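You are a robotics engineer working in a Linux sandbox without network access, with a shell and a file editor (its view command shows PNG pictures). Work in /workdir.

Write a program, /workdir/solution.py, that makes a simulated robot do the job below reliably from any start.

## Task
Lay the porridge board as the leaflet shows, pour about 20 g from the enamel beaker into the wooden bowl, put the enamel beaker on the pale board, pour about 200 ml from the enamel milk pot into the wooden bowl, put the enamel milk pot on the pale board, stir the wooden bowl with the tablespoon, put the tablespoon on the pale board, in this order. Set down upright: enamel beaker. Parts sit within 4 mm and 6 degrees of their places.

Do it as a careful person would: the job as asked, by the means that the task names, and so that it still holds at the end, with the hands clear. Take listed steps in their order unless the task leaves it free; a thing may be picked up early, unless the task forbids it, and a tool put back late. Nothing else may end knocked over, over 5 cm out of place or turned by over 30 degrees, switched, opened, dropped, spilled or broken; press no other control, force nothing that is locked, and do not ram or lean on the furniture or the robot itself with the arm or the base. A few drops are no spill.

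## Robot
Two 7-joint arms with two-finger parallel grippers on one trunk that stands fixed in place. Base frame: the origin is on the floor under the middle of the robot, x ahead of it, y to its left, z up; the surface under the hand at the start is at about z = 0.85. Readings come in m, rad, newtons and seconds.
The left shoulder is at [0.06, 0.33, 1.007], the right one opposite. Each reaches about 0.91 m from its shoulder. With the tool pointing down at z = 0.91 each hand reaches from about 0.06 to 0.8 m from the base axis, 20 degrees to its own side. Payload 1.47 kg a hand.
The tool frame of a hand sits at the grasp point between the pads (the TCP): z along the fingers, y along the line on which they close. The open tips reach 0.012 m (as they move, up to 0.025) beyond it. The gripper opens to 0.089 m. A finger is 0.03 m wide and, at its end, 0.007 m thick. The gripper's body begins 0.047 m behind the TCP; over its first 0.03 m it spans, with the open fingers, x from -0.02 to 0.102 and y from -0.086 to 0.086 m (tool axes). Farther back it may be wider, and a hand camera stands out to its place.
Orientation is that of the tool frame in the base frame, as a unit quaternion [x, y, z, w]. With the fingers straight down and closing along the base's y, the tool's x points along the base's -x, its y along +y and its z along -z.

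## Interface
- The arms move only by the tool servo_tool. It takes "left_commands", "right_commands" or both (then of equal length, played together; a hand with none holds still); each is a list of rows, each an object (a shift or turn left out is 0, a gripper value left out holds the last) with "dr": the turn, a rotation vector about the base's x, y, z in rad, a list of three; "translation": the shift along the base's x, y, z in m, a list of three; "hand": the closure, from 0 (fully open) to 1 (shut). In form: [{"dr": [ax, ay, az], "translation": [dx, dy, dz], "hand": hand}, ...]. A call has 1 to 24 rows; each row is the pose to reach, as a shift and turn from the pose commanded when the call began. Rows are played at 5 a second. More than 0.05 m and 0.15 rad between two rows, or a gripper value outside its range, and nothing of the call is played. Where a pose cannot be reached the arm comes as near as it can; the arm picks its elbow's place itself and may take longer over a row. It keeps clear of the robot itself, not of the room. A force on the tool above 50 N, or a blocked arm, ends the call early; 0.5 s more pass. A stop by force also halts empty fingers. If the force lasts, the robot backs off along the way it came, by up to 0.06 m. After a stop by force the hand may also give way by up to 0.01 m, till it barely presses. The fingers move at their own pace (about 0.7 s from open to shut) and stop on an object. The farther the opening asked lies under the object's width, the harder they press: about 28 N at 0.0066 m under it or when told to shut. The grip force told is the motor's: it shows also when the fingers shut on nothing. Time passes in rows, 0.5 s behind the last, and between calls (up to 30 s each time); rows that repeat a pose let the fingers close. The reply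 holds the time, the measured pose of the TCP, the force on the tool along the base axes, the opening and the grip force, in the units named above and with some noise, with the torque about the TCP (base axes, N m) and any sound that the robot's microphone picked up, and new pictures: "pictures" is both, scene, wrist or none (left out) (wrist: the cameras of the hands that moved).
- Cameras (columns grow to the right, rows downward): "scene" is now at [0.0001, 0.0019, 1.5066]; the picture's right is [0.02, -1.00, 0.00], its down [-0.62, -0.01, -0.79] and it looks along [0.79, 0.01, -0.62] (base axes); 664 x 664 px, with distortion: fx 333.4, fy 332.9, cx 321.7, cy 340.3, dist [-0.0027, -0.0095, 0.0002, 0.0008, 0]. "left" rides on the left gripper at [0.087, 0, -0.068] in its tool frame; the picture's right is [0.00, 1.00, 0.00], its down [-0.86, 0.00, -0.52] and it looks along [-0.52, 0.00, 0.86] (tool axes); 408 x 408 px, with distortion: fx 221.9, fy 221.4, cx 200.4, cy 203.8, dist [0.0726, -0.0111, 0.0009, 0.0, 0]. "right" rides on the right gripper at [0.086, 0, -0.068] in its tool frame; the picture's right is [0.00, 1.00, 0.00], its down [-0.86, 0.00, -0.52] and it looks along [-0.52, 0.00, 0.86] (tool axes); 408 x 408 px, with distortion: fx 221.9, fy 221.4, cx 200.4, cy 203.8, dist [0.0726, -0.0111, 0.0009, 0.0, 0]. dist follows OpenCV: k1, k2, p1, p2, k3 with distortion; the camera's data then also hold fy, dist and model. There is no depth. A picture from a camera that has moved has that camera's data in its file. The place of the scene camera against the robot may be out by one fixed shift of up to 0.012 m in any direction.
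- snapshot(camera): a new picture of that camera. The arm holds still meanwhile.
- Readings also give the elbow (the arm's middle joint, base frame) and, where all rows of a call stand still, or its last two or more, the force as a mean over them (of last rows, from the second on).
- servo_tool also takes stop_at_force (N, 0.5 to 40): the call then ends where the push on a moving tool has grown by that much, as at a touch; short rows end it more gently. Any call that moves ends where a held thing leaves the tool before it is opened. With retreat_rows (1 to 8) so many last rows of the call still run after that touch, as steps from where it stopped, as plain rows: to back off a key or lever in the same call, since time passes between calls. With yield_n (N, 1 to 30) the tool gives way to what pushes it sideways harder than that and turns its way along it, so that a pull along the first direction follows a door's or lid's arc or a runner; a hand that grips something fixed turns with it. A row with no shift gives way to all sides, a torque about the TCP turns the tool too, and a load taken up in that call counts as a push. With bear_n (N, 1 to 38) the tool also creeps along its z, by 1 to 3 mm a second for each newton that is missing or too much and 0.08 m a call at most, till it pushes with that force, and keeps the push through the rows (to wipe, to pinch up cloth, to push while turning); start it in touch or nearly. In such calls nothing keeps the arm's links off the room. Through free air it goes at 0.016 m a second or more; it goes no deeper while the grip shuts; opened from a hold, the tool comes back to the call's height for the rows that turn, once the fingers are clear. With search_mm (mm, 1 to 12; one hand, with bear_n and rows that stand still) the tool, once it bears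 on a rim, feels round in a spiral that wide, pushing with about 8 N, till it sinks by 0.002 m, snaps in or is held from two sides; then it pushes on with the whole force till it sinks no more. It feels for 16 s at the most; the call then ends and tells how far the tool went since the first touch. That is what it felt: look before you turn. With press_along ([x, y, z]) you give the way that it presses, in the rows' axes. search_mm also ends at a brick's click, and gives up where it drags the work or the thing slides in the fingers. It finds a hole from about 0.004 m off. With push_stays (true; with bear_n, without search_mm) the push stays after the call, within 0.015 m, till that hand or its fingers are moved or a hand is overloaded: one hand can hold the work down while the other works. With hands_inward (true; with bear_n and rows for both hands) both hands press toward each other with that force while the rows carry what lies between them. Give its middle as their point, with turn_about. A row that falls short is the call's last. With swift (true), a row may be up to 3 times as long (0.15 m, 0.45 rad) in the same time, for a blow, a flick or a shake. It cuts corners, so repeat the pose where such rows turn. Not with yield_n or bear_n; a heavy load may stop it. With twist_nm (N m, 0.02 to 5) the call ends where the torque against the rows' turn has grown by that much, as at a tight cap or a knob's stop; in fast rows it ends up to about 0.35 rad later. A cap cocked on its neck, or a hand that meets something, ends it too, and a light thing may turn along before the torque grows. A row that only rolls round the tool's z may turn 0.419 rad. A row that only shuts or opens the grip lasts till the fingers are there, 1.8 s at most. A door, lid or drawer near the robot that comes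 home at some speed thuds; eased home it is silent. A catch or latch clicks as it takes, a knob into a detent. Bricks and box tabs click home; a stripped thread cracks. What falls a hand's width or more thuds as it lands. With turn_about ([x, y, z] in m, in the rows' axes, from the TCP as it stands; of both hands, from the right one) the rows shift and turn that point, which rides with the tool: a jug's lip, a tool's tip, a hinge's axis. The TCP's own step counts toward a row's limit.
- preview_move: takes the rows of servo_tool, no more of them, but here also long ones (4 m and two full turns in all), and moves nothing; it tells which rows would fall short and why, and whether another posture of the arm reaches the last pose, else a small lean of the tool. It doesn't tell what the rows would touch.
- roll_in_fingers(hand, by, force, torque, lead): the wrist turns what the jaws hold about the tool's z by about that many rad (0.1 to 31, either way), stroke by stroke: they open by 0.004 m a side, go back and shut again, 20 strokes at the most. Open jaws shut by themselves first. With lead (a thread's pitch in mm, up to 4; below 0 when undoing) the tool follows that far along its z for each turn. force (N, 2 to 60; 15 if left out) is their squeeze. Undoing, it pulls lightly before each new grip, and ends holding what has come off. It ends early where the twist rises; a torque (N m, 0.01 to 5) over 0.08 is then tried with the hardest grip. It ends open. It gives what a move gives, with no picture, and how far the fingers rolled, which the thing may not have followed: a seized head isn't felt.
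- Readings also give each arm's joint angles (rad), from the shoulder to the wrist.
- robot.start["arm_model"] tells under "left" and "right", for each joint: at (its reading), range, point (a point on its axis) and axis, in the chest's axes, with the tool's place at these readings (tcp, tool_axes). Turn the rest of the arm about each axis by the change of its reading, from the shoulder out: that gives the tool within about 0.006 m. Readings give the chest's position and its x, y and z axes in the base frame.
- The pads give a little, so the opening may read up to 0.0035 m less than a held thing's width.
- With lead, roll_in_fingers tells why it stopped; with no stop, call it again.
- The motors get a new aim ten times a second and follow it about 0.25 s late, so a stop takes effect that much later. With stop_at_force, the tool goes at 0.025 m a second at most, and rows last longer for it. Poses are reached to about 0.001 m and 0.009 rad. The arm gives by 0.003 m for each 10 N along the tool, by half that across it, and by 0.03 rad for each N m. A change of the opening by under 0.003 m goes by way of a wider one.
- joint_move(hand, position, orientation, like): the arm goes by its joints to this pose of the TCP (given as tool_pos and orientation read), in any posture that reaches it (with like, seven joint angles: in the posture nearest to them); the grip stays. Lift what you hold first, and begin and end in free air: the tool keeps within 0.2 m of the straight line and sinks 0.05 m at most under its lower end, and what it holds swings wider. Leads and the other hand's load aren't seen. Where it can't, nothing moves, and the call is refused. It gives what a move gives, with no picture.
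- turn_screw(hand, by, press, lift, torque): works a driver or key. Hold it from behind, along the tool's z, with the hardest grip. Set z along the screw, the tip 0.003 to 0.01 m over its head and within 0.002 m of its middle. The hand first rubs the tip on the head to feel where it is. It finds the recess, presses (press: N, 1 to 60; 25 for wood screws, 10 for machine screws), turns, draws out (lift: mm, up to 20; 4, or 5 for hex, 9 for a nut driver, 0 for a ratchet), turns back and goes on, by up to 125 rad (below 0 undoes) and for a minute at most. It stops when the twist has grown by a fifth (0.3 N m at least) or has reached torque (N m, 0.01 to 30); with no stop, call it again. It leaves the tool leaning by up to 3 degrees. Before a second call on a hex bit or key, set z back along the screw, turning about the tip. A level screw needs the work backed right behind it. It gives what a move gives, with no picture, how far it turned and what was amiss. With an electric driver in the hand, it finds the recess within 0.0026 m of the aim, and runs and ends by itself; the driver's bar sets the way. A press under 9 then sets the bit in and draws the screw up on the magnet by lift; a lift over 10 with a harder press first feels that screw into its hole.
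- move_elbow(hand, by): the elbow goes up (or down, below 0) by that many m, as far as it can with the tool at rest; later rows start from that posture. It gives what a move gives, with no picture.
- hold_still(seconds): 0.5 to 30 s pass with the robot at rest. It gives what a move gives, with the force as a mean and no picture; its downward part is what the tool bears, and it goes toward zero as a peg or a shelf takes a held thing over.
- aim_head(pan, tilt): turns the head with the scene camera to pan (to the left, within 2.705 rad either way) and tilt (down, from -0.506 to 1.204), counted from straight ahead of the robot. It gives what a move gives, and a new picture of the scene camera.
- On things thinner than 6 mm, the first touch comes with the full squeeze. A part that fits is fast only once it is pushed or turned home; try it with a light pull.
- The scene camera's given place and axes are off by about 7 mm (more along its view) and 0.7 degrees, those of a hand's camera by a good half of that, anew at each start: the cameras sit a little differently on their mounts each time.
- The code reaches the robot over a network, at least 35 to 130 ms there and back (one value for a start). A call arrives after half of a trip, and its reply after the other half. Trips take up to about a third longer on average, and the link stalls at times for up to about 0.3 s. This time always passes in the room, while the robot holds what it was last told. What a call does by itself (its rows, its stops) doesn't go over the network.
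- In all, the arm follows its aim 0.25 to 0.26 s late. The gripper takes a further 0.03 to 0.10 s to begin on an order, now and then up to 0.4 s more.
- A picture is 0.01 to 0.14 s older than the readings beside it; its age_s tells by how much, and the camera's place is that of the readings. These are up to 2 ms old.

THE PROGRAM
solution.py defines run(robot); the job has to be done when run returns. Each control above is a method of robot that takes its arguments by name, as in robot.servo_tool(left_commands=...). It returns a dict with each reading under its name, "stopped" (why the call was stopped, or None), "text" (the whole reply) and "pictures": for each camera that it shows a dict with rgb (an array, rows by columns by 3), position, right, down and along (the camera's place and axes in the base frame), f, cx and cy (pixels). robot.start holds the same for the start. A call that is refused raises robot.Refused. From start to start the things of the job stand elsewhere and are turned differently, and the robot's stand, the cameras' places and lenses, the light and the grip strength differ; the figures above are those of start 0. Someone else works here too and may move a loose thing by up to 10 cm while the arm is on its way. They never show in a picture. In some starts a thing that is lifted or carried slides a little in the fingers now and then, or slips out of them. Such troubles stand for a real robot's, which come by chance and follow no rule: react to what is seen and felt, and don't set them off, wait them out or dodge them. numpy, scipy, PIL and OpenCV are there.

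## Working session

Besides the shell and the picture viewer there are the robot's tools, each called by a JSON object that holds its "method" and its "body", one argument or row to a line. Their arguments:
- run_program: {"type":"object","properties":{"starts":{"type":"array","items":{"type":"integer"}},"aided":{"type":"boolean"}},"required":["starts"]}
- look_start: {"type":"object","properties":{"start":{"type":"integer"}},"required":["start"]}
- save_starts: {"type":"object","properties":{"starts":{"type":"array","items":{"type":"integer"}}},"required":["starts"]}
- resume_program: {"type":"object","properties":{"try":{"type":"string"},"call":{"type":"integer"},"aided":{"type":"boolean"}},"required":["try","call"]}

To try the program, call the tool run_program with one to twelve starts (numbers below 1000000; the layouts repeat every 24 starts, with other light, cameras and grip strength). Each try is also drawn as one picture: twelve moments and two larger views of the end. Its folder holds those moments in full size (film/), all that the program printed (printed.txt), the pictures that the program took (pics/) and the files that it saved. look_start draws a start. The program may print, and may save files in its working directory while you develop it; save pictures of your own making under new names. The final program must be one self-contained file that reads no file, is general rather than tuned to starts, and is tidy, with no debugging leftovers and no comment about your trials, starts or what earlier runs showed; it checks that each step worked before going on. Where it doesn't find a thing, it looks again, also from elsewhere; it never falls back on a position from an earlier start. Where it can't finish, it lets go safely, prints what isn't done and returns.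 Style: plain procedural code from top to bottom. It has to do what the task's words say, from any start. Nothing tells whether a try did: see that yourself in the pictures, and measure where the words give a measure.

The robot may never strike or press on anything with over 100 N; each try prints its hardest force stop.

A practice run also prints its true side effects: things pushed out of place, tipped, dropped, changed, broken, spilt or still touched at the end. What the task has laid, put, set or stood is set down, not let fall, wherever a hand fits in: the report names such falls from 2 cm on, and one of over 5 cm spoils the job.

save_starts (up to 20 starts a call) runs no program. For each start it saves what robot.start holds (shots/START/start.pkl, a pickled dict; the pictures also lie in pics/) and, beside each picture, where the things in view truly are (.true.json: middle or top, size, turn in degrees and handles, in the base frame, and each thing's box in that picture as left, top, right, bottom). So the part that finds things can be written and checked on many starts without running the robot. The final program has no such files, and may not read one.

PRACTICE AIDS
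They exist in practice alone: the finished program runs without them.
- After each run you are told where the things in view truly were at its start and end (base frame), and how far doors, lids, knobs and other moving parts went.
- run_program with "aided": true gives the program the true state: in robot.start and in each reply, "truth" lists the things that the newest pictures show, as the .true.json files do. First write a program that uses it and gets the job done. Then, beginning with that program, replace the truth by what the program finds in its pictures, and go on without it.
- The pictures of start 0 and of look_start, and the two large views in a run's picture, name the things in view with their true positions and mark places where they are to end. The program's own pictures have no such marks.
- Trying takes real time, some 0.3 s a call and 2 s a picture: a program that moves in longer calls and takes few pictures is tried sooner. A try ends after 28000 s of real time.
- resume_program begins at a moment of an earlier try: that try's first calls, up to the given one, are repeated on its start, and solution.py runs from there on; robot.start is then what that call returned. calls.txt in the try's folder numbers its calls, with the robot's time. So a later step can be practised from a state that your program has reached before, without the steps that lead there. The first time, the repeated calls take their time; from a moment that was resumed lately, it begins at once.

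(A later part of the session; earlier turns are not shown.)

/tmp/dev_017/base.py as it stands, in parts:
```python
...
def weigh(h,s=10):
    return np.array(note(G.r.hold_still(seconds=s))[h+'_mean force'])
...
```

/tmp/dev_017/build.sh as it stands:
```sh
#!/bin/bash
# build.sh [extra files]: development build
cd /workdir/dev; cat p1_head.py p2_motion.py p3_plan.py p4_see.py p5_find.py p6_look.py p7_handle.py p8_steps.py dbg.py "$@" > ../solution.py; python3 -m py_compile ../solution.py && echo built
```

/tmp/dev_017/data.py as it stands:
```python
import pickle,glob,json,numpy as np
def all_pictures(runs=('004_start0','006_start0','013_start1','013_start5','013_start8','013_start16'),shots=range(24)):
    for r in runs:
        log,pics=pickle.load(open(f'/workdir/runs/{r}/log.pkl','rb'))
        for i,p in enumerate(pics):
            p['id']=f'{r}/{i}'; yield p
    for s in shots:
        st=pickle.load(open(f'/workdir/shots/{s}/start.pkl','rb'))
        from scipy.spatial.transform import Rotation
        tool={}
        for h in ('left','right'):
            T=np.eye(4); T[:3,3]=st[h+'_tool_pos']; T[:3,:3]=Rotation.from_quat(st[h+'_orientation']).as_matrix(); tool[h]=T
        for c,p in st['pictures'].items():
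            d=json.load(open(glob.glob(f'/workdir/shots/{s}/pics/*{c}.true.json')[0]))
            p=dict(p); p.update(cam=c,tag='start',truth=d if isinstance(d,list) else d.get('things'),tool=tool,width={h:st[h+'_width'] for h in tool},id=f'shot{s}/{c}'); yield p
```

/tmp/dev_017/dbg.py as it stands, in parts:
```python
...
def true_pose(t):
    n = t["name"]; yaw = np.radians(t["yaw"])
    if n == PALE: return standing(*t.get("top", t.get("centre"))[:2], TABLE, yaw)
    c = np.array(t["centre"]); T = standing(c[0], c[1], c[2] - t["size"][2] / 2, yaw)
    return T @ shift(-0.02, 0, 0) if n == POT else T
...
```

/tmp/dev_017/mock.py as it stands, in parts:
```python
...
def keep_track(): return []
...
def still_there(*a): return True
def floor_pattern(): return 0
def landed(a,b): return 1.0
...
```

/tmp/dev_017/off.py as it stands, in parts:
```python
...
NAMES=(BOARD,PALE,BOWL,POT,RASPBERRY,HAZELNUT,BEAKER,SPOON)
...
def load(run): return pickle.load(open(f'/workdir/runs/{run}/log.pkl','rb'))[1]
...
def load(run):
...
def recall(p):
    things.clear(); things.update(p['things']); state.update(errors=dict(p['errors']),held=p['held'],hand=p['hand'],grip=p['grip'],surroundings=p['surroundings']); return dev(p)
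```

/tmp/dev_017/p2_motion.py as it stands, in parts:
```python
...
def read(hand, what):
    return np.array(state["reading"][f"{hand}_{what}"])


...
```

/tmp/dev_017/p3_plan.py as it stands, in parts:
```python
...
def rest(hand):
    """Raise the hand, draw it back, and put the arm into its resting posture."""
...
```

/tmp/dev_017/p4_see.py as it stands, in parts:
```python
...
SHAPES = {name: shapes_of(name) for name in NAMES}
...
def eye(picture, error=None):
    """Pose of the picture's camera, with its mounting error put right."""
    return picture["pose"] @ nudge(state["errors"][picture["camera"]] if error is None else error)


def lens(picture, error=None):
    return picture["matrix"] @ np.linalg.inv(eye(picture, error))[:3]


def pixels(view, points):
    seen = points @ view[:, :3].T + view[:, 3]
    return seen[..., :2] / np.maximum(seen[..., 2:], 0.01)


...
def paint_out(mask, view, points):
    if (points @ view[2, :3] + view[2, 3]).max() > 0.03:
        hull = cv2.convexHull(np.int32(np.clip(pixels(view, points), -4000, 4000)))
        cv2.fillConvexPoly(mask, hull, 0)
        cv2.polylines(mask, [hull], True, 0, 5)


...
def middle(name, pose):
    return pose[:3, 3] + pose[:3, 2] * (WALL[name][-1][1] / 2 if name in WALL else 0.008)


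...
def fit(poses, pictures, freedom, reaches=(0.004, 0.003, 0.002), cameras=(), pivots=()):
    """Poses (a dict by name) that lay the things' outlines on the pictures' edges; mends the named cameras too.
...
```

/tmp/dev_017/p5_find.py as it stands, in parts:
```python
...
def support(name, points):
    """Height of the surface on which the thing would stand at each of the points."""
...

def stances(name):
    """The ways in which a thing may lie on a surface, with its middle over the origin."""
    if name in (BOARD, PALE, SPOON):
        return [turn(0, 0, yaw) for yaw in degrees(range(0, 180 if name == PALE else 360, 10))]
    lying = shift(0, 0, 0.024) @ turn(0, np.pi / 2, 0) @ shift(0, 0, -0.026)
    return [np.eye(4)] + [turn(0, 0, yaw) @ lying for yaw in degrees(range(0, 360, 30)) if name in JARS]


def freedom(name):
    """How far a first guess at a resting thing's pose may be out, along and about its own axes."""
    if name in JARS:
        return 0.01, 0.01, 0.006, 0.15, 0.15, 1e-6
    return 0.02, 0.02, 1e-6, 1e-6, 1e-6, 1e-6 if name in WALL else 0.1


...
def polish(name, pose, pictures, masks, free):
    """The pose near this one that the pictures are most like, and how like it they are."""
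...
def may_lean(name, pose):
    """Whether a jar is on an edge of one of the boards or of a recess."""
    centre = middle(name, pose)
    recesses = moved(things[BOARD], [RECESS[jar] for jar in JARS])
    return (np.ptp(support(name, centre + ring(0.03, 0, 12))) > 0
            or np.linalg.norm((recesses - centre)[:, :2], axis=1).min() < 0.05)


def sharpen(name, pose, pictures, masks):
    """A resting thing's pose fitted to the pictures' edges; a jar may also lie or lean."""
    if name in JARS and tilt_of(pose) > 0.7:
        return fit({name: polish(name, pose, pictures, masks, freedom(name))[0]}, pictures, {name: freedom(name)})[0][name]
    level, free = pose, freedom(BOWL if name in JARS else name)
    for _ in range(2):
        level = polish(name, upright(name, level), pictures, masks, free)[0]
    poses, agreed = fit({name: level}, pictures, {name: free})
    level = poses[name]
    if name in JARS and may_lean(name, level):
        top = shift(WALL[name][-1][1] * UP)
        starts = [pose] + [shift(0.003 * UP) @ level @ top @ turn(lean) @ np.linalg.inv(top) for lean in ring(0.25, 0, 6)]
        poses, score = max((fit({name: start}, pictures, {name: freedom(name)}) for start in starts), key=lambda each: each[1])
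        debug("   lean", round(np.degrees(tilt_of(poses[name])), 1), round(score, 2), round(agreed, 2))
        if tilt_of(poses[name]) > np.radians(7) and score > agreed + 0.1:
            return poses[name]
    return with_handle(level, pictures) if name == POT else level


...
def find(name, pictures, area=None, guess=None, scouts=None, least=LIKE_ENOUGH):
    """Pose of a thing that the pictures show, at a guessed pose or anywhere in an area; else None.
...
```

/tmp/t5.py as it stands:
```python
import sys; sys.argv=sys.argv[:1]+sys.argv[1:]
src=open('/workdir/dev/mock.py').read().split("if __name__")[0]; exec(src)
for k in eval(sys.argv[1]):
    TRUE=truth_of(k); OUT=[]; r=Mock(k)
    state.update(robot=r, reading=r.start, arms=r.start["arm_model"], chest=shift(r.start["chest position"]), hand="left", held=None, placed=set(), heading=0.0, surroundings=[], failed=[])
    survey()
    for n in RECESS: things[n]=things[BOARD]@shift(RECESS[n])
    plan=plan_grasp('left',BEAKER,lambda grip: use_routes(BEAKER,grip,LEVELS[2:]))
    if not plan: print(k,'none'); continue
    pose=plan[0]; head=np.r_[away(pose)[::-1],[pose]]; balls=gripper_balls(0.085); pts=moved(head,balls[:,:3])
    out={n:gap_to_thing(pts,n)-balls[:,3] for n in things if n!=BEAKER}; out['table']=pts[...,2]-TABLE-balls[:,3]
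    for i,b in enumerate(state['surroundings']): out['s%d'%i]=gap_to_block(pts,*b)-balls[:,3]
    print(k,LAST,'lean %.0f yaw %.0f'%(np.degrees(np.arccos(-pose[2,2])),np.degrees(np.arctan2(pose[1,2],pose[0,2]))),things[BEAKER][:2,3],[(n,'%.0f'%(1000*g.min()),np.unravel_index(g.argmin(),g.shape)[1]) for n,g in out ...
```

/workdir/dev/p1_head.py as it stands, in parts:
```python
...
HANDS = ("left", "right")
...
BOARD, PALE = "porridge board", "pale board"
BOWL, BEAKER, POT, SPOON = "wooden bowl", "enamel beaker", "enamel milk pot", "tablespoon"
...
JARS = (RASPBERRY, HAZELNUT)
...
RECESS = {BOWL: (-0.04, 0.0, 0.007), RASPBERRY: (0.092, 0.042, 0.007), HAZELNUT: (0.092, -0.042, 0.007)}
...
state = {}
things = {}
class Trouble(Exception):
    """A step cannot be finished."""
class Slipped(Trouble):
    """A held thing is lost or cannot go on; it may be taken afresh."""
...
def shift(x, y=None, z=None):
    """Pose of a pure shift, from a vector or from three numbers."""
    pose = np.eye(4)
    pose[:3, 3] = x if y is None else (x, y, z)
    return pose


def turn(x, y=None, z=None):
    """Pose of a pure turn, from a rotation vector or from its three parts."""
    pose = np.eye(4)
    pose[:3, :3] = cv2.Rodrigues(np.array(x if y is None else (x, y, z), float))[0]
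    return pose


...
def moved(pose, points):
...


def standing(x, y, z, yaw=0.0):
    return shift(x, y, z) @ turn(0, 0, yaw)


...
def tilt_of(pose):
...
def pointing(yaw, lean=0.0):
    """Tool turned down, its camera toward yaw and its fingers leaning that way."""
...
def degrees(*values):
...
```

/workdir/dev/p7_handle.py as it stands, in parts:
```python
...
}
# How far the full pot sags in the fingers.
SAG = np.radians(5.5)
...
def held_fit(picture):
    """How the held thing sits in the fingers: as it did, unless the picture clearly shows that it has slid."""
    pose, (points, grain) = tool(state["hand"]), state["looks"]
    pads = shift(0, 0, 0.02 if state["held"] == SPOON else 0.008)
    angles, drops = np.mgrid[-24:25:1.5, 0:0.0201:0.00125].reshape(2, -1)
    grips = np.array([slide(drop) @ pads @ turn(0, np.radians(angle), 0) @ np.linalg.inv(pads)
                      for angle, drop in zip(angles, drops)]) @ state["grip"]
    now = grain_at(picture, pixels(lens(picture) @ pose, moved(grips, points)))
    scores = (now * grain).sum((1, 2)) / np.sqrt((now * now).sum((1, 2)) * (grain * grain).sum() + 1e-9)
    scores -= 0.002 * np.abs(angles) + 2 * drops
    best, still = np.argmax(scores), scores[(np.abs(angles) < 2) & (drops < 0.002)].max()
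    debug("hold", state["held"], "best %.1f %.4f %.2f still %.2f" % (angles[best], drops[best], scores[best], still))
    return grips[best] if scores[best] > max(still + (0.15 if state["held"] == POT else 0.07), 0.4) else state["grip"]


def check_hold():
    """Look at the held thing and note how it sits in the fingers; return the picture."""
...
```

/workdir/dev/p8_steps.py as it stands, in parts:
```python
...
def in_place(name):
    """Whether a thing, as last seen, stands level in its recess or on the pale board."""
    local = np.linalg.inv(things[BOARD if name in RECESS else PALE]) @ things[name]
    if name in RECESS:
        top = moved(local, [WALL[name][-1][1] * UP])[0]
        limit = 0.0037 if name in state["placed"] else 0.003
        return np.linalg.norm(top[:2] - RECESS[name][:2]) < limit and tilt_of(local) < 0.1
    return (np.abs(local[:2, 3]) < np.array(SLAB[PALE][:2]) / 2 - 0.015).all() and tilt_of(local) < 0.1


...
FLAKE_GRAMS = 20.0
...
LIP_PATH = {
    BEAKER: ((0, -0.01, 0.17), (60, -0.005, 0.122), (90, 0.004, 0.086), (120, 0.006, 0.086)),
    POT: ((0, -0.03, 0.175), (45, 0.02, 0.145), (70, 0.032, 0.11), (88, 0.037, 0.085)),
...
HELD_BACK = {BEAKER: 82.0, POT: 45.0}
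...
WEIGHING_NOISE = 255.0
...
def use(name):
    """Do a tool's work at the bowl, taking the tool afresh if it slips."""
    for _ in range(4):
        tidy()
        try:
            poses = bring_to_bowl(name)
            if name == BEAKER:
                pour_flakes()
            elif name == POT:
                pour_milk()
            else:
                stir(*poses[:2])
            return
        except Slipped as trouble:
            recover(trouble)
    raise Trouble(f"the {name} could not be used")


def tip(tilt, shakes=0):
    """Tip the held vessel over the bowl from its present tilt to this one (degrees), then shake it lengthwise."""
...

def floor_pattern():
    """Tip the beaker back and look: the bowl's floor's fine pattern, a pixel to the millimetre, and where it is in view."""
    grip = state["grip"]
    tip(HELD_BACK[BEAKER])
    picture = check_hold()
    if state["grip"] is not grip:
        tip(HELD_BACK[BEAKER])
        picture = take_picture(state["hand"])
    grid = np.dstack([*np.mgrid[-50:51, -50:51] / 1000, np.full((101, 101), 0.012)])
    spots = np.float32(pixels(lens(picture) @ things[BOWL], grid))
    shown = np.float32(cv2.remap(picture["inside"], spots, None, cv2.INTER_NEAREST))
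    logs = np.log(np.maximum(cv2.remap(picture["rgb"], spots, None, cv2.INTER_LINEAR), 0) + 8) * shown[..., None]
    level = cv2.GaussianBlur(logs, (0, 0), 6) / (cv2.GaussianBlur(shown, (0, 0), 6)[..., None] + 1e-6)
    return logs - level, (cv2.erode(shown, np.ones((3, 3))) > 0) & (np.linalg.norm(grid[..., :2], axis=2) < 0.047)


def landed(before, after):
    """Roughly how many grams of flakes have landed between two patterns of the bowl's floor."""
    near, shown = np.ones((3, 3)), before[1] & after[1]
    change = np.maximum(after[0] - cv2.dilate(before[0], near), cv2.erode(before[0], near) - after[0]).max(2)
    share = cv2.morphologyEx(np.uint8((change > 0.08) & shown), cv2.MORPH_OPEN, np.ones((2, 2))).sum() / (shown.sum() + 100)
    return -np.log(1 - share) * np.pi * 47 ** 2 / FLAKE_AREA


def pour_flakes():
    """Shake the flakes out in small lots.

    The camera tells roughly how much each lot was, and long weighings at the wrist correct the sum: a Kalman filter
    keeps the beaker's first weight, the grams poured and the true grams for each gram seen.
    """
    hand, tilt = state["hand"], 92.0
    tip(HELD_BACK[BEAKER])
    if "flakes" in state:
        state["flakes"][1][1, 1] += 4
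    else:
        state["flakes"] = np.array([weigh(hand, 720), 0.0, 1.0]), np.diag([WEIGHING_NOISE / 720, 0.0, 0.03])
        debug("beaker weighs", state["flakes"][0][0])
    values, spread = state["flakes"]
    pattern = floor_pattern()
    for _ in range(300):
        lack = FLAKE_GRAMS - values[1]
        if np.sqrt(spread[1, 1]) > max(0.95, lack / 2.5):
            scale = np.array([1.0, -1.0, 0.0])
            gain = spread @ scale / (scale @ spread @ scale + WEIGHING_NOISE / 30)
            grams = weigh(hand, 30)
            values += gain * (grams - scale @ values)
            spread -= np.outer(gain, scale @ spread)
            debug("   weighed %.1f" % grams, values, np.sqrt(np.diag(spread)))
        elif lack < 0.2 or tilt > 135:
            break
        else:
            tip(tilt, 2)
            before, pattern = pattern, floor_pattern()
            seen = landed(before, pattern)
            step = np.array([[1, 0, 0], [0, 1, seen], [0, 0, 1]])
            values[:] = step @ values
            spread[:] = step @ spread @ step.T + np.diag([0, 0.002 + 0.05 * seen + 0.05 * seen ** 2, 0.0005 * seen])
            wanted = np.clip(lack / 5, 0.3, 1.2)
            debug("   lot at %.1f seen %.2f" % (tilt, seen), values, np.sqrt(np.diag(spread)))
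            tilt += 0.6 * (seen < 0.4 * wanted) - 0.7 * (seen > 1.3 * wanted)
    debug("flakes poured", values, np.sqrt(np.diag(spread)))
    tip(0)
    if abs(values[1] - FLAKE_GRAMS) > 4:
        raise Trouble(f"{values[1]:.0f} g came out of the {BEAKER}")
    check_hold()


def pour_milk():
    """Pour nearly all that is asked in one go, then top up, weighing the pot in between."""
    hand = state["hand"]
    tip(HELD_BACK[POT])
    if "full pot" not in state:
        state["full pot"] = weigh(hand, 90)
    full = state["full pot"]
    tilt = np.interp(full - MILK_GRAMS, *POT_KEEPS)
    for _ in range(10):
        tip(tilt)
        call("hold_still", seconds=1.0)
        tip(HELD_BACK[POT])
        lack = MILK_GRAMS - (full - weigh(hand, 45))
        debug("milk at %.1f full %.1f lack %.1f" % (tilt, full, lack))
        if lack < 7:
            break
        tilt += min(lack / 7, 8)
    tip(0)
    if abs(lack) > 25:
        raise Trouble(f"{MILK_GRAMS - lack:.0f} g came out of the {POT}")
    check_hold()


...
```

```bash
cd /workdir; python3 - <<'E'
def sub(f,a,b):
    s=open(f).read(); assert s.count(a)==1,(f,a,s.count(a)); open(f,'w').write(s.replace(a,b))
f='dev/p8_steps.py'
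sub(f,'''BEAKER: ((0, -0.01, 0.17), (60, -0.005, 0.122), (90, 0.004, 0.086), (120, 0.006, 0.086)),''','''BEAKER: ((0, -0.01, 0.17), (60, 0.01, 0.124), (82, 0.025, 0.096), (90, 0.004, 0.086), (118, 0.006, 0.086)),''')
s=open(f).read()
a=s.index('def floor_pattern():'); b=s.index('def landed(')
s=s[:a]+'''def floor_pattern():
    """Tip the beaker back and look at the bowl's floor: its fine pattern by the millimetre, and where it is in view."""
    tip(HELD_BACK[BEAKER])
    picture = check_hold()
    grid = np.dstack([*np.mgrid[-50:51, -50:51] / 1000, np.full((101, 101), 0.012)])
    spots = np.float32(pixels(lens(picture) @ things[BOWL], grid))
    mask = picture["inside"].copy()
    paint_out(mask, lens(picture), moved(things[BEAKER], SHAPES[BEAKER][0]))
    shown = np.float32(cv2.remap(mask, spots, None, cv2.INTER_NEAREST))
    logs = np.log(np.maximum(cv2.remap(picture["rgb"], spots, None, cv2.INTER_LINEAR), 0) + 8) * shown[..., None]
    level = cv2.GaussianBlur(logs, (0, 0), 6) / (cv2.GaussianBlur(shown, (0, 0), 6)[..., None] + 1e-6)
    return logs - level, (cv2.erode(shown, np.ones((3, 3))) > 0) & (np.linalg.norm(grid[..., :2], axis=2) < 0.047)


'''+s[b:]
a=s.index('def pour_flakes():'); b=s.index('def pour_milk(')
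s=s[:a]+'''def pour_flakes():
    """Shake the flakes out in small lots.

    The camera tells roughly how much each lot was, and long weighings at the wrist correct the sum: a Kalman filter
    keeps the beaker's first weight, the grams poured and the true grams for each gram seen.
    """
    hand, pattern = state["hand"], floor_pattern()
    if "flakes" not in state:
        state["flakes"] = np.array([weigh(hand, 720), 0.0, 1.05]), np.diag([WEIGHING_NOISE / 720, 0.0, 0.06])
        debug("beaker weighs", state["flakes"][0][0])
    values, spread = state["flakes"]
    tilt = 93 + 0.2 * values[1]
    for _ in range(300):
        lack = FLAKE_GRAMS - values[1]
        if np.sqrt(spread[1, 1]) > max(0.95, lack / 3.5):
            scale = np.array([1.0, -1.0, 0.0])
            gain = spread @ scale / (scale @ spread @ scale + WEIGHING_NOISE / 30)
            grams = weigh(hand, 30)
            values += gain * (grams - scale @ values)
            spread -= np.outer(gain, scale @ spread)
            debug("   weighed %.1f" % grams, values, np.sqrt(np.diag(spread)))
        elif lack < 0.5 or tilt > 125:
            break
        elif np.linalg.inv(state["grip"])[2, 3] < (0.034 if lack > 3 else 0.029):
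            raise Slipped(f"the {BEAKER} has slid too far in the fingers")
        else:
            tip(tilt, 2 if lack > 4 else 1)
            before, pattern = pattern, floor_pattern()
            seen = landed(before, pattern)
            step = np.array([[1, 0, 0], [0, 1, seen], [0, 0, 1]])
            values[:] = step @ values
            spread[:] = step @ spread @ step.T + np.diag([0, 0.004 + 0.05 * seen + 0.05 * seen ** 2, 0.0005 * seen])
            debug("   lot at %.1f seen %.2f" % (tilt, seen), values, np.sqrt(np.diag(spread)), "grip %.4f" % np.linalg.inv(state["grip"])[2, 3])
            tilt += 0.7 * max(1 - seen / np.clip(lack / 5, 0.3, 1.4), -3)
    debug("flakes poured", values, np.sqrt(np.diag(spread)))
    tip(0)
    check_hold()
    if abs(values[1] - FLAKE_GRAMS) > 4:
        print(f"Not done well: about {values[1]:.0f} g came out of the {BEAKER}.")


'''+s[b:]
s=s.replace('''    """Do a tool's work at the bowl, taking the tool afresh if it slips."""
    for _ in range(4):''','''    """Do a tool's work at the bowl, taking the tool afresh if it slips."""
    for _ in range(8):''')
open(f,'w').write(s)

f='dev/p5_find.py'
sub(f,'''    lying = shift(0, 0, 0.024) @ turn(0, np.pi / 2, 0) @ shift(0, 0, -0.026)
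    return [np.eye(4)] + [turn(0, 0, yaw) @ lying for yaw in degrees(range(0, 360, 30)) if name in JARS]
''','''    return [np.eye(4)] + [lying_jar(0, 0, 0, yaw) for yaw in degrees(range(0, 360, 30)) if name in JARS]
''')
sub(f,'''def stances(name):''','''def lying_jar(x, y, z, yaw):
    """Pose of a jar that lies with its middle over a point and its lid toward yaw."""
    return standing(x, y, z + 0.024, yaw) @ turn(0, np.pi / 2, 0) @ shift(0, 0, -0.026)


def stances(name):''')
sub(f,'''        return fit({name: polish(name, pose, pictures, masks, freedom(name))[0]}, pictures, {name: freedom(name)})[0][name]
''','''        return sharpen_lying(name, pose, pictures, masks)
''')
sub(f,'''def sharpen(name, pose, pictures, masks):''','''def sharpen_lying(name, pose, pictures, masks):
    """A lying jar's pose fitted to the pictures' edges: flat on its surface unless they clearly show otherwise."""
    poses, score = fit({name: polish(name, pose, pictures, masks, freedom(name))[0]}, pictures, {name: freedom(name)})
    centre = middle(name, poses[name])
    level = lying_jar(*centre[:2], support(name, centre[None])[0], np.arctan2(*poses[name][1::-1, 2]))
    levels, agreed = fit({name: level}, pictures, {name: (1e-6, 0.01, 0.01, 0.15, 1e-6, 1e-6)}, (0.006, 0.004, 0.003, 0.002))
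    debug("   lying", middle(name, poses[name]), round(score, 2), middle(name, levels[name]), round(agreed, 2))
    return poses[name] if score > agreed + 0.15 else levels[name]


def sharpen(name, pose, pictures, masks):''')
E
cat > /tmp/t7.py <<'E'
exec(open('/workdir/dev/off.py').read())
import glob
def debug(*a):
    if 'lying' in a[0]: print('      ',*a)
for run in ('018_start29','017_start8'):
    P=load(run)
    for k,p in enumerate(P):
        if 'look' in p['tag'] and k>=2 and all('look' in P[k-j]['tag'] for j in (1,2)) and not 'look' in P[k+1]['tag'] and k>14:
            for n in JARS:
                if n in p['things'] and tilt_of(p['things'][n])>0.7 and any(t['name']==n for t in p['truth']):
                    pics=[recall(P[k-j]) for j in (2,1,0)]
                    if np.linalg.norm(pixels(lens(pics[2]),middle(n,things[n]))-200)>110: continue
                    pose=find(n,pics,guess=things[n]); t=[t for t in p['truth'] if t['name']==n][0]
                    print(run,p['call'],n,None if pose is None else (1000*(middle(n,pose)-t['centre'])).round(1))
                    pose=find(n,pics[:1],guess=things[n]); print('   single',None if pose is None else (1000*(middle(n,pose)-t['centre'])).round(1))
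E
python3 /tmp/t7.py; python3 - <<'E'
exec(open('/workdir/dev/off.py').read())
for lean in (56,66,74): print(lean,(shift(0,0,0.04)@pointing(0,np.radians(lean))@shift(0,0,-0.008))[2,3])
E
```

```text
          lying [ 0.6937 -0.0182  0.8698] 0.79 [ 0.6916 -0.0188  0.874 ] 0.61
018_start29 74 raspberry jar [ 2.7  1.8 -4.2]
          lying [ 0.6933 -0.0184  0.8709] 0.81 [ 0.6915 -0.0185  0.874 ] 0.85
   single [ 0.5  1.5 -0. ]
          lying [ 0.6909 -0.0187  0.8734] 0.84 [ 0.6909 -0.0187  0.874 ] 0.84
018_start29 83 raspberry jar [-0.1  1.3 -0. ]
          lying [ 0.6925 -0.0194  0.8707] 0.87 [ 0.6906 -0.0186  0.874 ] 0.83
   single [-0.4  1.4 -0. ]
          lying [ 0.692  -0.0188  0.8717] 0.82 [ 0.6913 -0.019   0.874 ] 0.75
018_start29 92 raspberry jar [ 0.3  1.  -0. ]
          lying [ 0.6933 -0.0185  0.8698] 0.83 [ 0.6905 -0.0188  0.874 ] 0.81
   single [-0.5  1.2 -0. ]
          lying [ 0.6905 -0.0191  0.8737] 0.78 [ 0.6904 -0.0191  0.874 ] 0.81
018_start29 101 raspberry jar [-0.6  0.9 -0. ]
          lying [ 0.6923 -0.0205  0.8708] 0.89 [ 0.6905 -0.0197  0.874 ] 0.8
   single [-0.5  0.3 -0. ]
          lying [ 0.6929 -0.0189  0.8707] 0.81 [ 0.6917 -0.0191  0.874 ] 0.69
018_start29 110 raspberry jar [ 0.7  0.9 -0. ]
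          lying [ 0.6937 -0.019   0.8697] 0.82 [ 0.6913 -0.0191  0.874 ] 0.84
   single [ 0.3  0.9 -0. ]
          lying [ 0.6916 -0.019   0.8721] 0.64 [ 0.6908 -0.0188  0.874 ] 0.65
018_start29 119 raspberry jar [-0.2  1.2 -0. ]
          lying [ 0.6934 -0.0187  0.8695] 0.88 [ 0.691  -0.0175  0.874 ] 0.83
   single [ 0.   2.5 -0. ]
          lying [ 0.6907 -0.019   0.8733] 0.74 [ 0.6907 -0.019   0.874 ] 0.73
018_start29 128 raspberry jar [-0.3  1.  -0. ]
          lying [ 0.6922 -0.0209  0.87  ] 0.9 [ 0.6902 -0.0197  0.874 ] 0.8
   single [-0.8  0.3 -0. ]
          lying [ 0.6911 -0.0187  0.8732] 0.79 [ 0.6907 -0.019   0.874 ] 0.79
018_start29 137 raspberry jar [-0.3  1.  -0. ]
          lying [ 0.6935 -0.019   0.8695] 0.85 [ 0.6917 -0.0191  0.874 ] 0.81
   single [ 0.7  0.9 -0. ]
          lying [0.6014 0.3261 0.8731] 0.8 [0.601 0.326 0.874] 0.81
017_start8 112 hazelnut jar [-0. -1. -0.]
          lying [0.6015 0.326  0.8724] 0.83 [0.6009 0.326  0.874 ] 0.78
   single [-0.1 -1.  -0. ]
          lying [0.6009 0.3258 0.8744] 0.72 [0.6009 0.3259 0.874 ] 0.73
017_start8 128 hazelnut jar [-0.1  0.9  0. ]
          lying [0.6019 0.3261 0.8712] 0.75 [0.6009 0.3264 0.874 ] 0.78
   single [-0.1  1.4 -0. ]
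56 0.04447354322776598
66 0.043253893144606405
74 0.04220509884653599
```

```bash
cd /workdir; python3 - <<'E'
def sub(f,a,b):
    s=open(f).read(); assert s.count(a)==1,(f,a,s.count(a)); open(f,'w').write(s.replace(a,b))
sub('dev/p5_find.py','''    return poses[name] if score > agreed + 0.15 else levels[name]''','''    return poses[name] if may_lean(name, level) and score > agreed + 0.1 else levels[name]''')
sub('dev/p5_find.py','''flat on its surface unless they clearly show otherwise."""''','''level, unless it is on an edge and they show otherwise."""''')
f='dev/p8_steps.py'
sub(f,'''        elif np.linalg.inv(state["grip"])[2, 3] < (0.034 if lack > 3 else 0.029):''','''        elif (np.linalg.inv(state["grip"]) @ PADS)[2, 3] < 0.028:''')
sub(f,'''"grip %.4f" % np.linalg.inv(state["grip"])[2, 3])''','''"grip %.4f" % (np.linalg.inv(state["grip"]) @ PADS)[2, 3])''')
sub('dev/p7_handle.py','''# How far the full pot sags''','''# Where the pads bear, in the tool frame.
PADS = shift(0, 0, 0.008)
# How far the full pot sags''')
sub('dev/p7_handle.py','''pads = shift(0, 0, 0.02 if state["held"] == SPOON else 0.008)''','''pads = shift(0, 0, 0.02) if state["held"] == SPOON else PADS''')
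E
cat > /tmp/k1.py <<'E'
import numpy as np
rng=np.random.default_rng(0)
def sim(scale,prior,div,first=720,floor=0.95):
    W=106.; v=np.array([W+rng.normal()*16/first**.5,0,1.05]); S=np.diag([255/first,0,prior]); out=0; t=first; n=0; tilt=93.; 
    for _ in range(300):
        lack=20-v[1]
        if S[1,1]**.5>max(floor,lack/div):
            h=np.array([1,-1,0.]); g=S@h/(h@S@h+255/30); v=v+g*(W-out+rng.normal()*2.92-h@v); S=S-np.outer(g,h@S); t+=30
        elif lack<0.5 or tilt>125: break
        else:
            mean=np.clip(0.55*np.exp((tilt-96-0.3*out)/3),0,2.0)*(1 if lack>4 else 0.55)
            lot=min(rng.gamma(1.1,mean/1.1),4,26-out); out+=lot; seen=max(0,lot/scale*np.exp(rng.normal()*0.25)+rng.normal()*0.05); n+=1
            F=np.array([[1,0,0],[0,1,seen],[0,0,1]]); v=F@v; S=F@S@F.T+np.diag([0,0.004+0.05*seen+0.05*seen**2,0.0005*seen])
            tilt+=0.7*max(1-seen/np.clip(lack/5,0.3,1.4),-3)
    return out,t,n
for prior,div in ((0.03,2.5),(0.06,3.5),(0.09,3.5),(0.06,4.5)):
    print(prior,div,' | '.join('%.1f: %.1f±%.1f t%.0f n%.0f'%(s,*(lambda r:(r[:,0].mean(),r[:,0].std(),r[:,1].mean(),r[:,2].mean()))(np.array([sim(s,prior,div) for _ in range(300)]))) for s in (0.7,1,1.3,1.6,2)))
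E
python3 /tmp/k1.py
```

```text
0.03 2.5 0.7: 19.5±0.9 t1706 n40 | 1.0: 19.8±1.0 t1486 n32 | 1.3: 20.5±1.1 t1318 n29 | 1.6: 21.8±1.4 t1160 n27 | 2.0: 25.3±1.1 t1068 n33
0.06 3.5 0.7: 19.6±1.0 t1942 n39 | 1.0: 20.0±1.1 t1720 n32 | 1.3: 20.2±1.0 t1536 n29 | 1.6: 20.6±1.1 t1406 n27 | 2.0: 21.7±1.2 t1201 n25
0.09 3.5 0.7: 19.7±1.0 t1975 n39 | 1.0: 19.9±0.9 t1731 n32 | 1.3: 20.2±1.0 t1575 n29 | 1.6: 20.4±1.0 t1445 n27 | 2.0: 21.2±1.1 t1290 n25
0.06 4.5 0.7: 19.7±0.9 t2183 n39 | 1.0: 19.9±1.0 t1870 n33 | 1.3: 20.2±1.0 t1671 n29 | 1.6: 20.4±1.0 t1510 n27 | 2.0: 21.4±1.2 t1352 n26
```

```bash
cd /workdir; grep -h "in place? wooden bowl\|lowered wooden" runs/018_start24/printed.txt | cut -c1-200; cat > /tmp/o1.py <<'E'
exec(open('/workdir/dev/off.py').read())
import glob
for run in sorted(glob.glob('/workdir/runs/01[78]_*')):
    L,P=pickle.load(open(run+'/log.pkl','rb')); T={}
    for p in P[-25:]:
        for t in p['truth'] or (): 
            if t['name'] in NAMES and 'centre' in t: T[t['name']]=t
    B=true_pose(T[BOARD]); print(run[14:],[ '%.1f'%(1000*np.linalg.norm(moved(np.linalg.inv(B),[T[n]['centre']])[0,:2]-RECESS[n][:2])) for n in RECESS if n in T],end='; ')
E
python3 /tmp/o1.py; grep -h "felt" runs/018_*/printed.txt | sed 's/time.*sound//' | cut -c1-60,300-520 | head
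```

```text
[57 115|352] lowered wooden bowl 0.0004 [-0.0007  0.0009] True
[65 127|372] in place? wooden bowl True [-0.0426 -0.001   0.007 ] | err mm [-0.9  1.  -0.5] yaw -1/-89 tilt 0.0/0 | err mm [-0.2  0.4  0. ] yaw -90/-90 tilt 0.0/0
[390 1696|3319] lowered wooden bowl 0.0002 [-0.0011  0.0021] True
[398 1707|3341] in place? wooden bowl False [-0.0433 -0.0023  0.007 ] | err mm [-1.4  0.7 -0.5] yaw -1/-89 tilt 0.0/0 | err mm [-0.3  0.4  0. ] yaw -90/-90 tilt 0.0/0
[425 1744|3421] lowered wooden bowl -0.0003 [0.0006 0.0012] True
[433 1754|3442] in place? wooden bowl False [-0.043  -0.0002  0.007 ] | err mm [-1.1  1.7 -0.5] yaw -1/-90 tilt 0.0/0 | err mm [-0.2  0.7  0. ] yaw -90/-90 tilt 0.0/0
[460 1792|3533] lowered wooden bowl -0.0000 [-0.0001 -0.0003] True
[468 1802|3554] in place? wooden bowl True [-0.0411 -0.001   0.007 ] | err mm [-0.9  0.9 -0.5] yaw -0/-90 tilt 0.0/0 | err mm [-0.2  0.8  0. ] yaw -90/-90 tilt 0.0/0
[638 2270|4784] in place? wooden bowl True [-0.0411 -0.0007  0.007 ] | err mm [-0.7  0.7 -0.5] yaw -0/-90 tilt 0.0/0 | err mm [-0.3  0.7  0. ] yaw -90/-90 tilt 0.0/0
017_start11 ['0.0', '0.0', '1.0']; 017_start12 ['2.4', '1.9', '0.6']; 017_start13 ['2.0', '1.6', '1.2']; 017_start14 ['1.1', '0.7', '0.8']; 017_start15 ['1.4', '0.9', '0.7']; 017_start2 ['1.1', '0.6', '0.9']; 017_start3 ['1.0', '0.7', '1.0']; 017_start4 ['0.7', '0.9', '2.1']; 017_start6 ['3.0', '0.8', '1.0']; 017_start7 ['0.8', '0.7', '1.9']; 017_start8 ['1.0', '1.0', '1.4']; 017_start9 ['1.6', '1.3', '0.7']; 018_start24 ['1.0', '1.4', '2.2']; 018_start25 ['1.0', '1.4', '1.4']; 018_start29 ['1.3', '342.4', '327.6']; 018_start34 ['1.1', '1.1', '0.7']; 018_start40 ['1.4', '1.4', '1.4']; 018_start41 ['17.8', '0.5', '1.4']; 018_start42 ['1.6', '0.5', '1.4']; 018_start43 ['0.8', '1.8', '1.2'];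 018_start44 ['628.5', '0.9', '0.9']; 018_start45 ['2.2', '1.0', '1.4']; 018_start46 ['2.0', '1.6', '1.2']; 018_start47 ['2.2', '1.0', '0.0']; [95 192|511] felt time: 191.7
[164 310|753] felt time: 309.7
[178 317|770] felt time: 316.9
[134 239|648] felt time: 239.2
[130 236|621] felt time: 235.6
```

```bash
cd /workdir; python3 - <<'E'
def sub(f,a,b):
    s=open(f).read(); assert s.count(a)==1,(f,a,s.count(a)); open(f,'w').write(s.replace(a,b))
f='dev/p8_steps.py'
sub(f,'limit = 0.0037 if name in state["placed"] else 0.003','limit = 0.005 if name in state["placed"] else 0.003')
sub(f,'''    if abs(values[1] - FLAKE_GRAMS) > 4:
        print(f"Not done well: about {values[1]:.0f} g came out of the {BEAKER}.")
''','''    if abs(values[1] - FLAKE_GRAMS) > 6:
        raise Trouble(f"{values[1]:.0f} g came out of the {BEAKER}")
''')
sub('dev/p7_handle.py','''    for _ in range(8):
        for hand in HANDS:
            rest(hand)
        keep_track()
        ways, goals''','''    for _ in range(10):
        for hand in HANDS:
            rest(hand)
        keep_track()
        ways, goals''')
E
export OMP_NUM_THREADS=1 OPENBLAS_NUM_THREADS=1; sed -i 's/^def floor_pattern(): return 0/def floor_pattern(): tip(HELD_BACK[BEAKER]); return 0/' dev/mock.py; python3 /tmp/t5.py "range(0,24,2)" > /tmp/a.txt & python3 /tmp/t5.py "range(1,24,2)" > /tmp/b.txt; wait; cat /tmp/a.txt /tmp/b.txt | cut -c1-36 | paste - - - ; python3 dev/mock.py "[5]" > /tmp/a.txt & python3 dev/mock.py "[8]"; wait; cat /tmp/a.txt; dev/build.sh
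```

```text
0 ['l2.7/18'] lean 56 yaw -55 [ 0.69	2 ['l3.1/20'] lean 66 yaw -70 [ 0.65	4 ['l2.9/16'] lean 56 yaw -57 [ 0.67
6 ['l1.6/22'] lean 66 yaw -93 [0.662	8 ['l3.0/15'] lean 56 yaw -78 [ 0.67	10 ['l3.0/14'] lean 56 yaw -86 [ 0.6
12 ['l2.7/17'] lean 56 yaw -78 [ 0.6	14 ['l3.5/12'] lean 74 yaw -92 [ 0.6	16 ['l2.6/17'] lean 56 yaw -66 [0.69
18 ['l2.7/18'] lean 56 yaw -60 [ 0.6	20 ['l3.0/13'] lean 66 yaw -90 [ 0.6	22 ['l3.4/15'] lean 66 yaw -85 [ 0.6
1 ['l3.0/14'] lean 56 yaw -67 [ 0.68	3 ['l2.6/20'] lean 66 yaw -58 [ 0.67	5 ['l3.1/14'] lean 66 yaw -71 [ 0.69
7 ['l2.4/20'] lean 66 yaw -70 [ 0.69	9 ['l1.9/22'] lean 66 yaw -92 [ 0.65	11 ['l2.8/17'] lean 56 yaw -81 [ 0.6
13 ['l2.0/22'] lean 66 yaw -96 [ 0.6	15 ['l2.0/22'] lean 66 yaw -84 [ 0.6	17 ['l2.7/18'] lean 56 yaw -81 [ 0.6
19 ['l2.5/22'] lean 66 yaw -90 [ 0.6	21 ['l3.0/15'] lean 56 yaw -64 [ 0.6	23 none
8 sim 440 cpu 81 | Gl0.6/27 Pl0.2/25 | Gl1.4/27 Pl1.7/21 | Gl4.3/31 Pl2.6/39 Gr1.8/20 Pr1.8/20 | Gl3.0/15 | Pl1.2/44 (0,35) | Gl2.8/15 | Pl0.6/29 (100,5) | Gr2.5/30 Pr1.9/46 Gl2.7/13 | Pl2.5/38 Gl2.8/16 Pl3.1/11 (-50,-45)
5 sim 442 cpu 86 | Gl0.4/31 Pl0.2/46 | Gr4.2/16 Pr2.2/29 Gl0.6/28 Pl0.7/28 | Gl1.2/18 Pl1.1/18 | Gl3.1/14 | Pl1.5/43 (0,35) | Gl2.8/16 | Pl0.7/29 (100,5) | Gr3.6/30 Pr2.4/36 Gl4.1/12 | Pl2.8/33 Gl3.7/16 Pl3.7/12 (-50,-45)
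built
```

```bash
cd /workdir && ls && wc -l dev/*.py solution.py && cat dev/build.sh && python -c "import ast;ast.parse(open('solution.py').read());print('ok')"
```

```text
__pycache__
dev
pics
runs
shots
solution.py
start0
    84 dev/base.py
    15 dev/data.py
    64 dev/dbg.py
    34 dev/e1.py
    30 dev/e2.py
    46 dev/e3.py
    82 dev/e4.py
    18 dev/e5.py
    30 dev/e6.py
    31 dev/e7.py
    27 dev/e8.py
    70 dev/mock.py
    55 dev/off.py
   135 dev/p1_head.py
   111 dev/p2_motion.py
   187 dev/p3_plan.py
   380 dev/p4_see.py
   190 dev/p5_find.py
   163 dev/p6_look.py
   344 dev/p7_handle.py
   334 dev/p8_steps.py
    16 dev/sheet.py
    92 dev/vis.py
    35 dev/x_dump.py
    35 dev/x_milk.py
     7 dev/x_nopour.py
  1908 solution.py
  4523 total
#!/bin/bash
# build.sh [extra files]: development build
cd /workdir/dev; cat p1_head.py p2_motion.py p3_plan.py p4_see.py p5_find.py p6_look.py p7_handle.py p8_steps.py dbg.py "$@" > ../solution.py; python3 -m py_compile ../solution.py && echo built
ok
```

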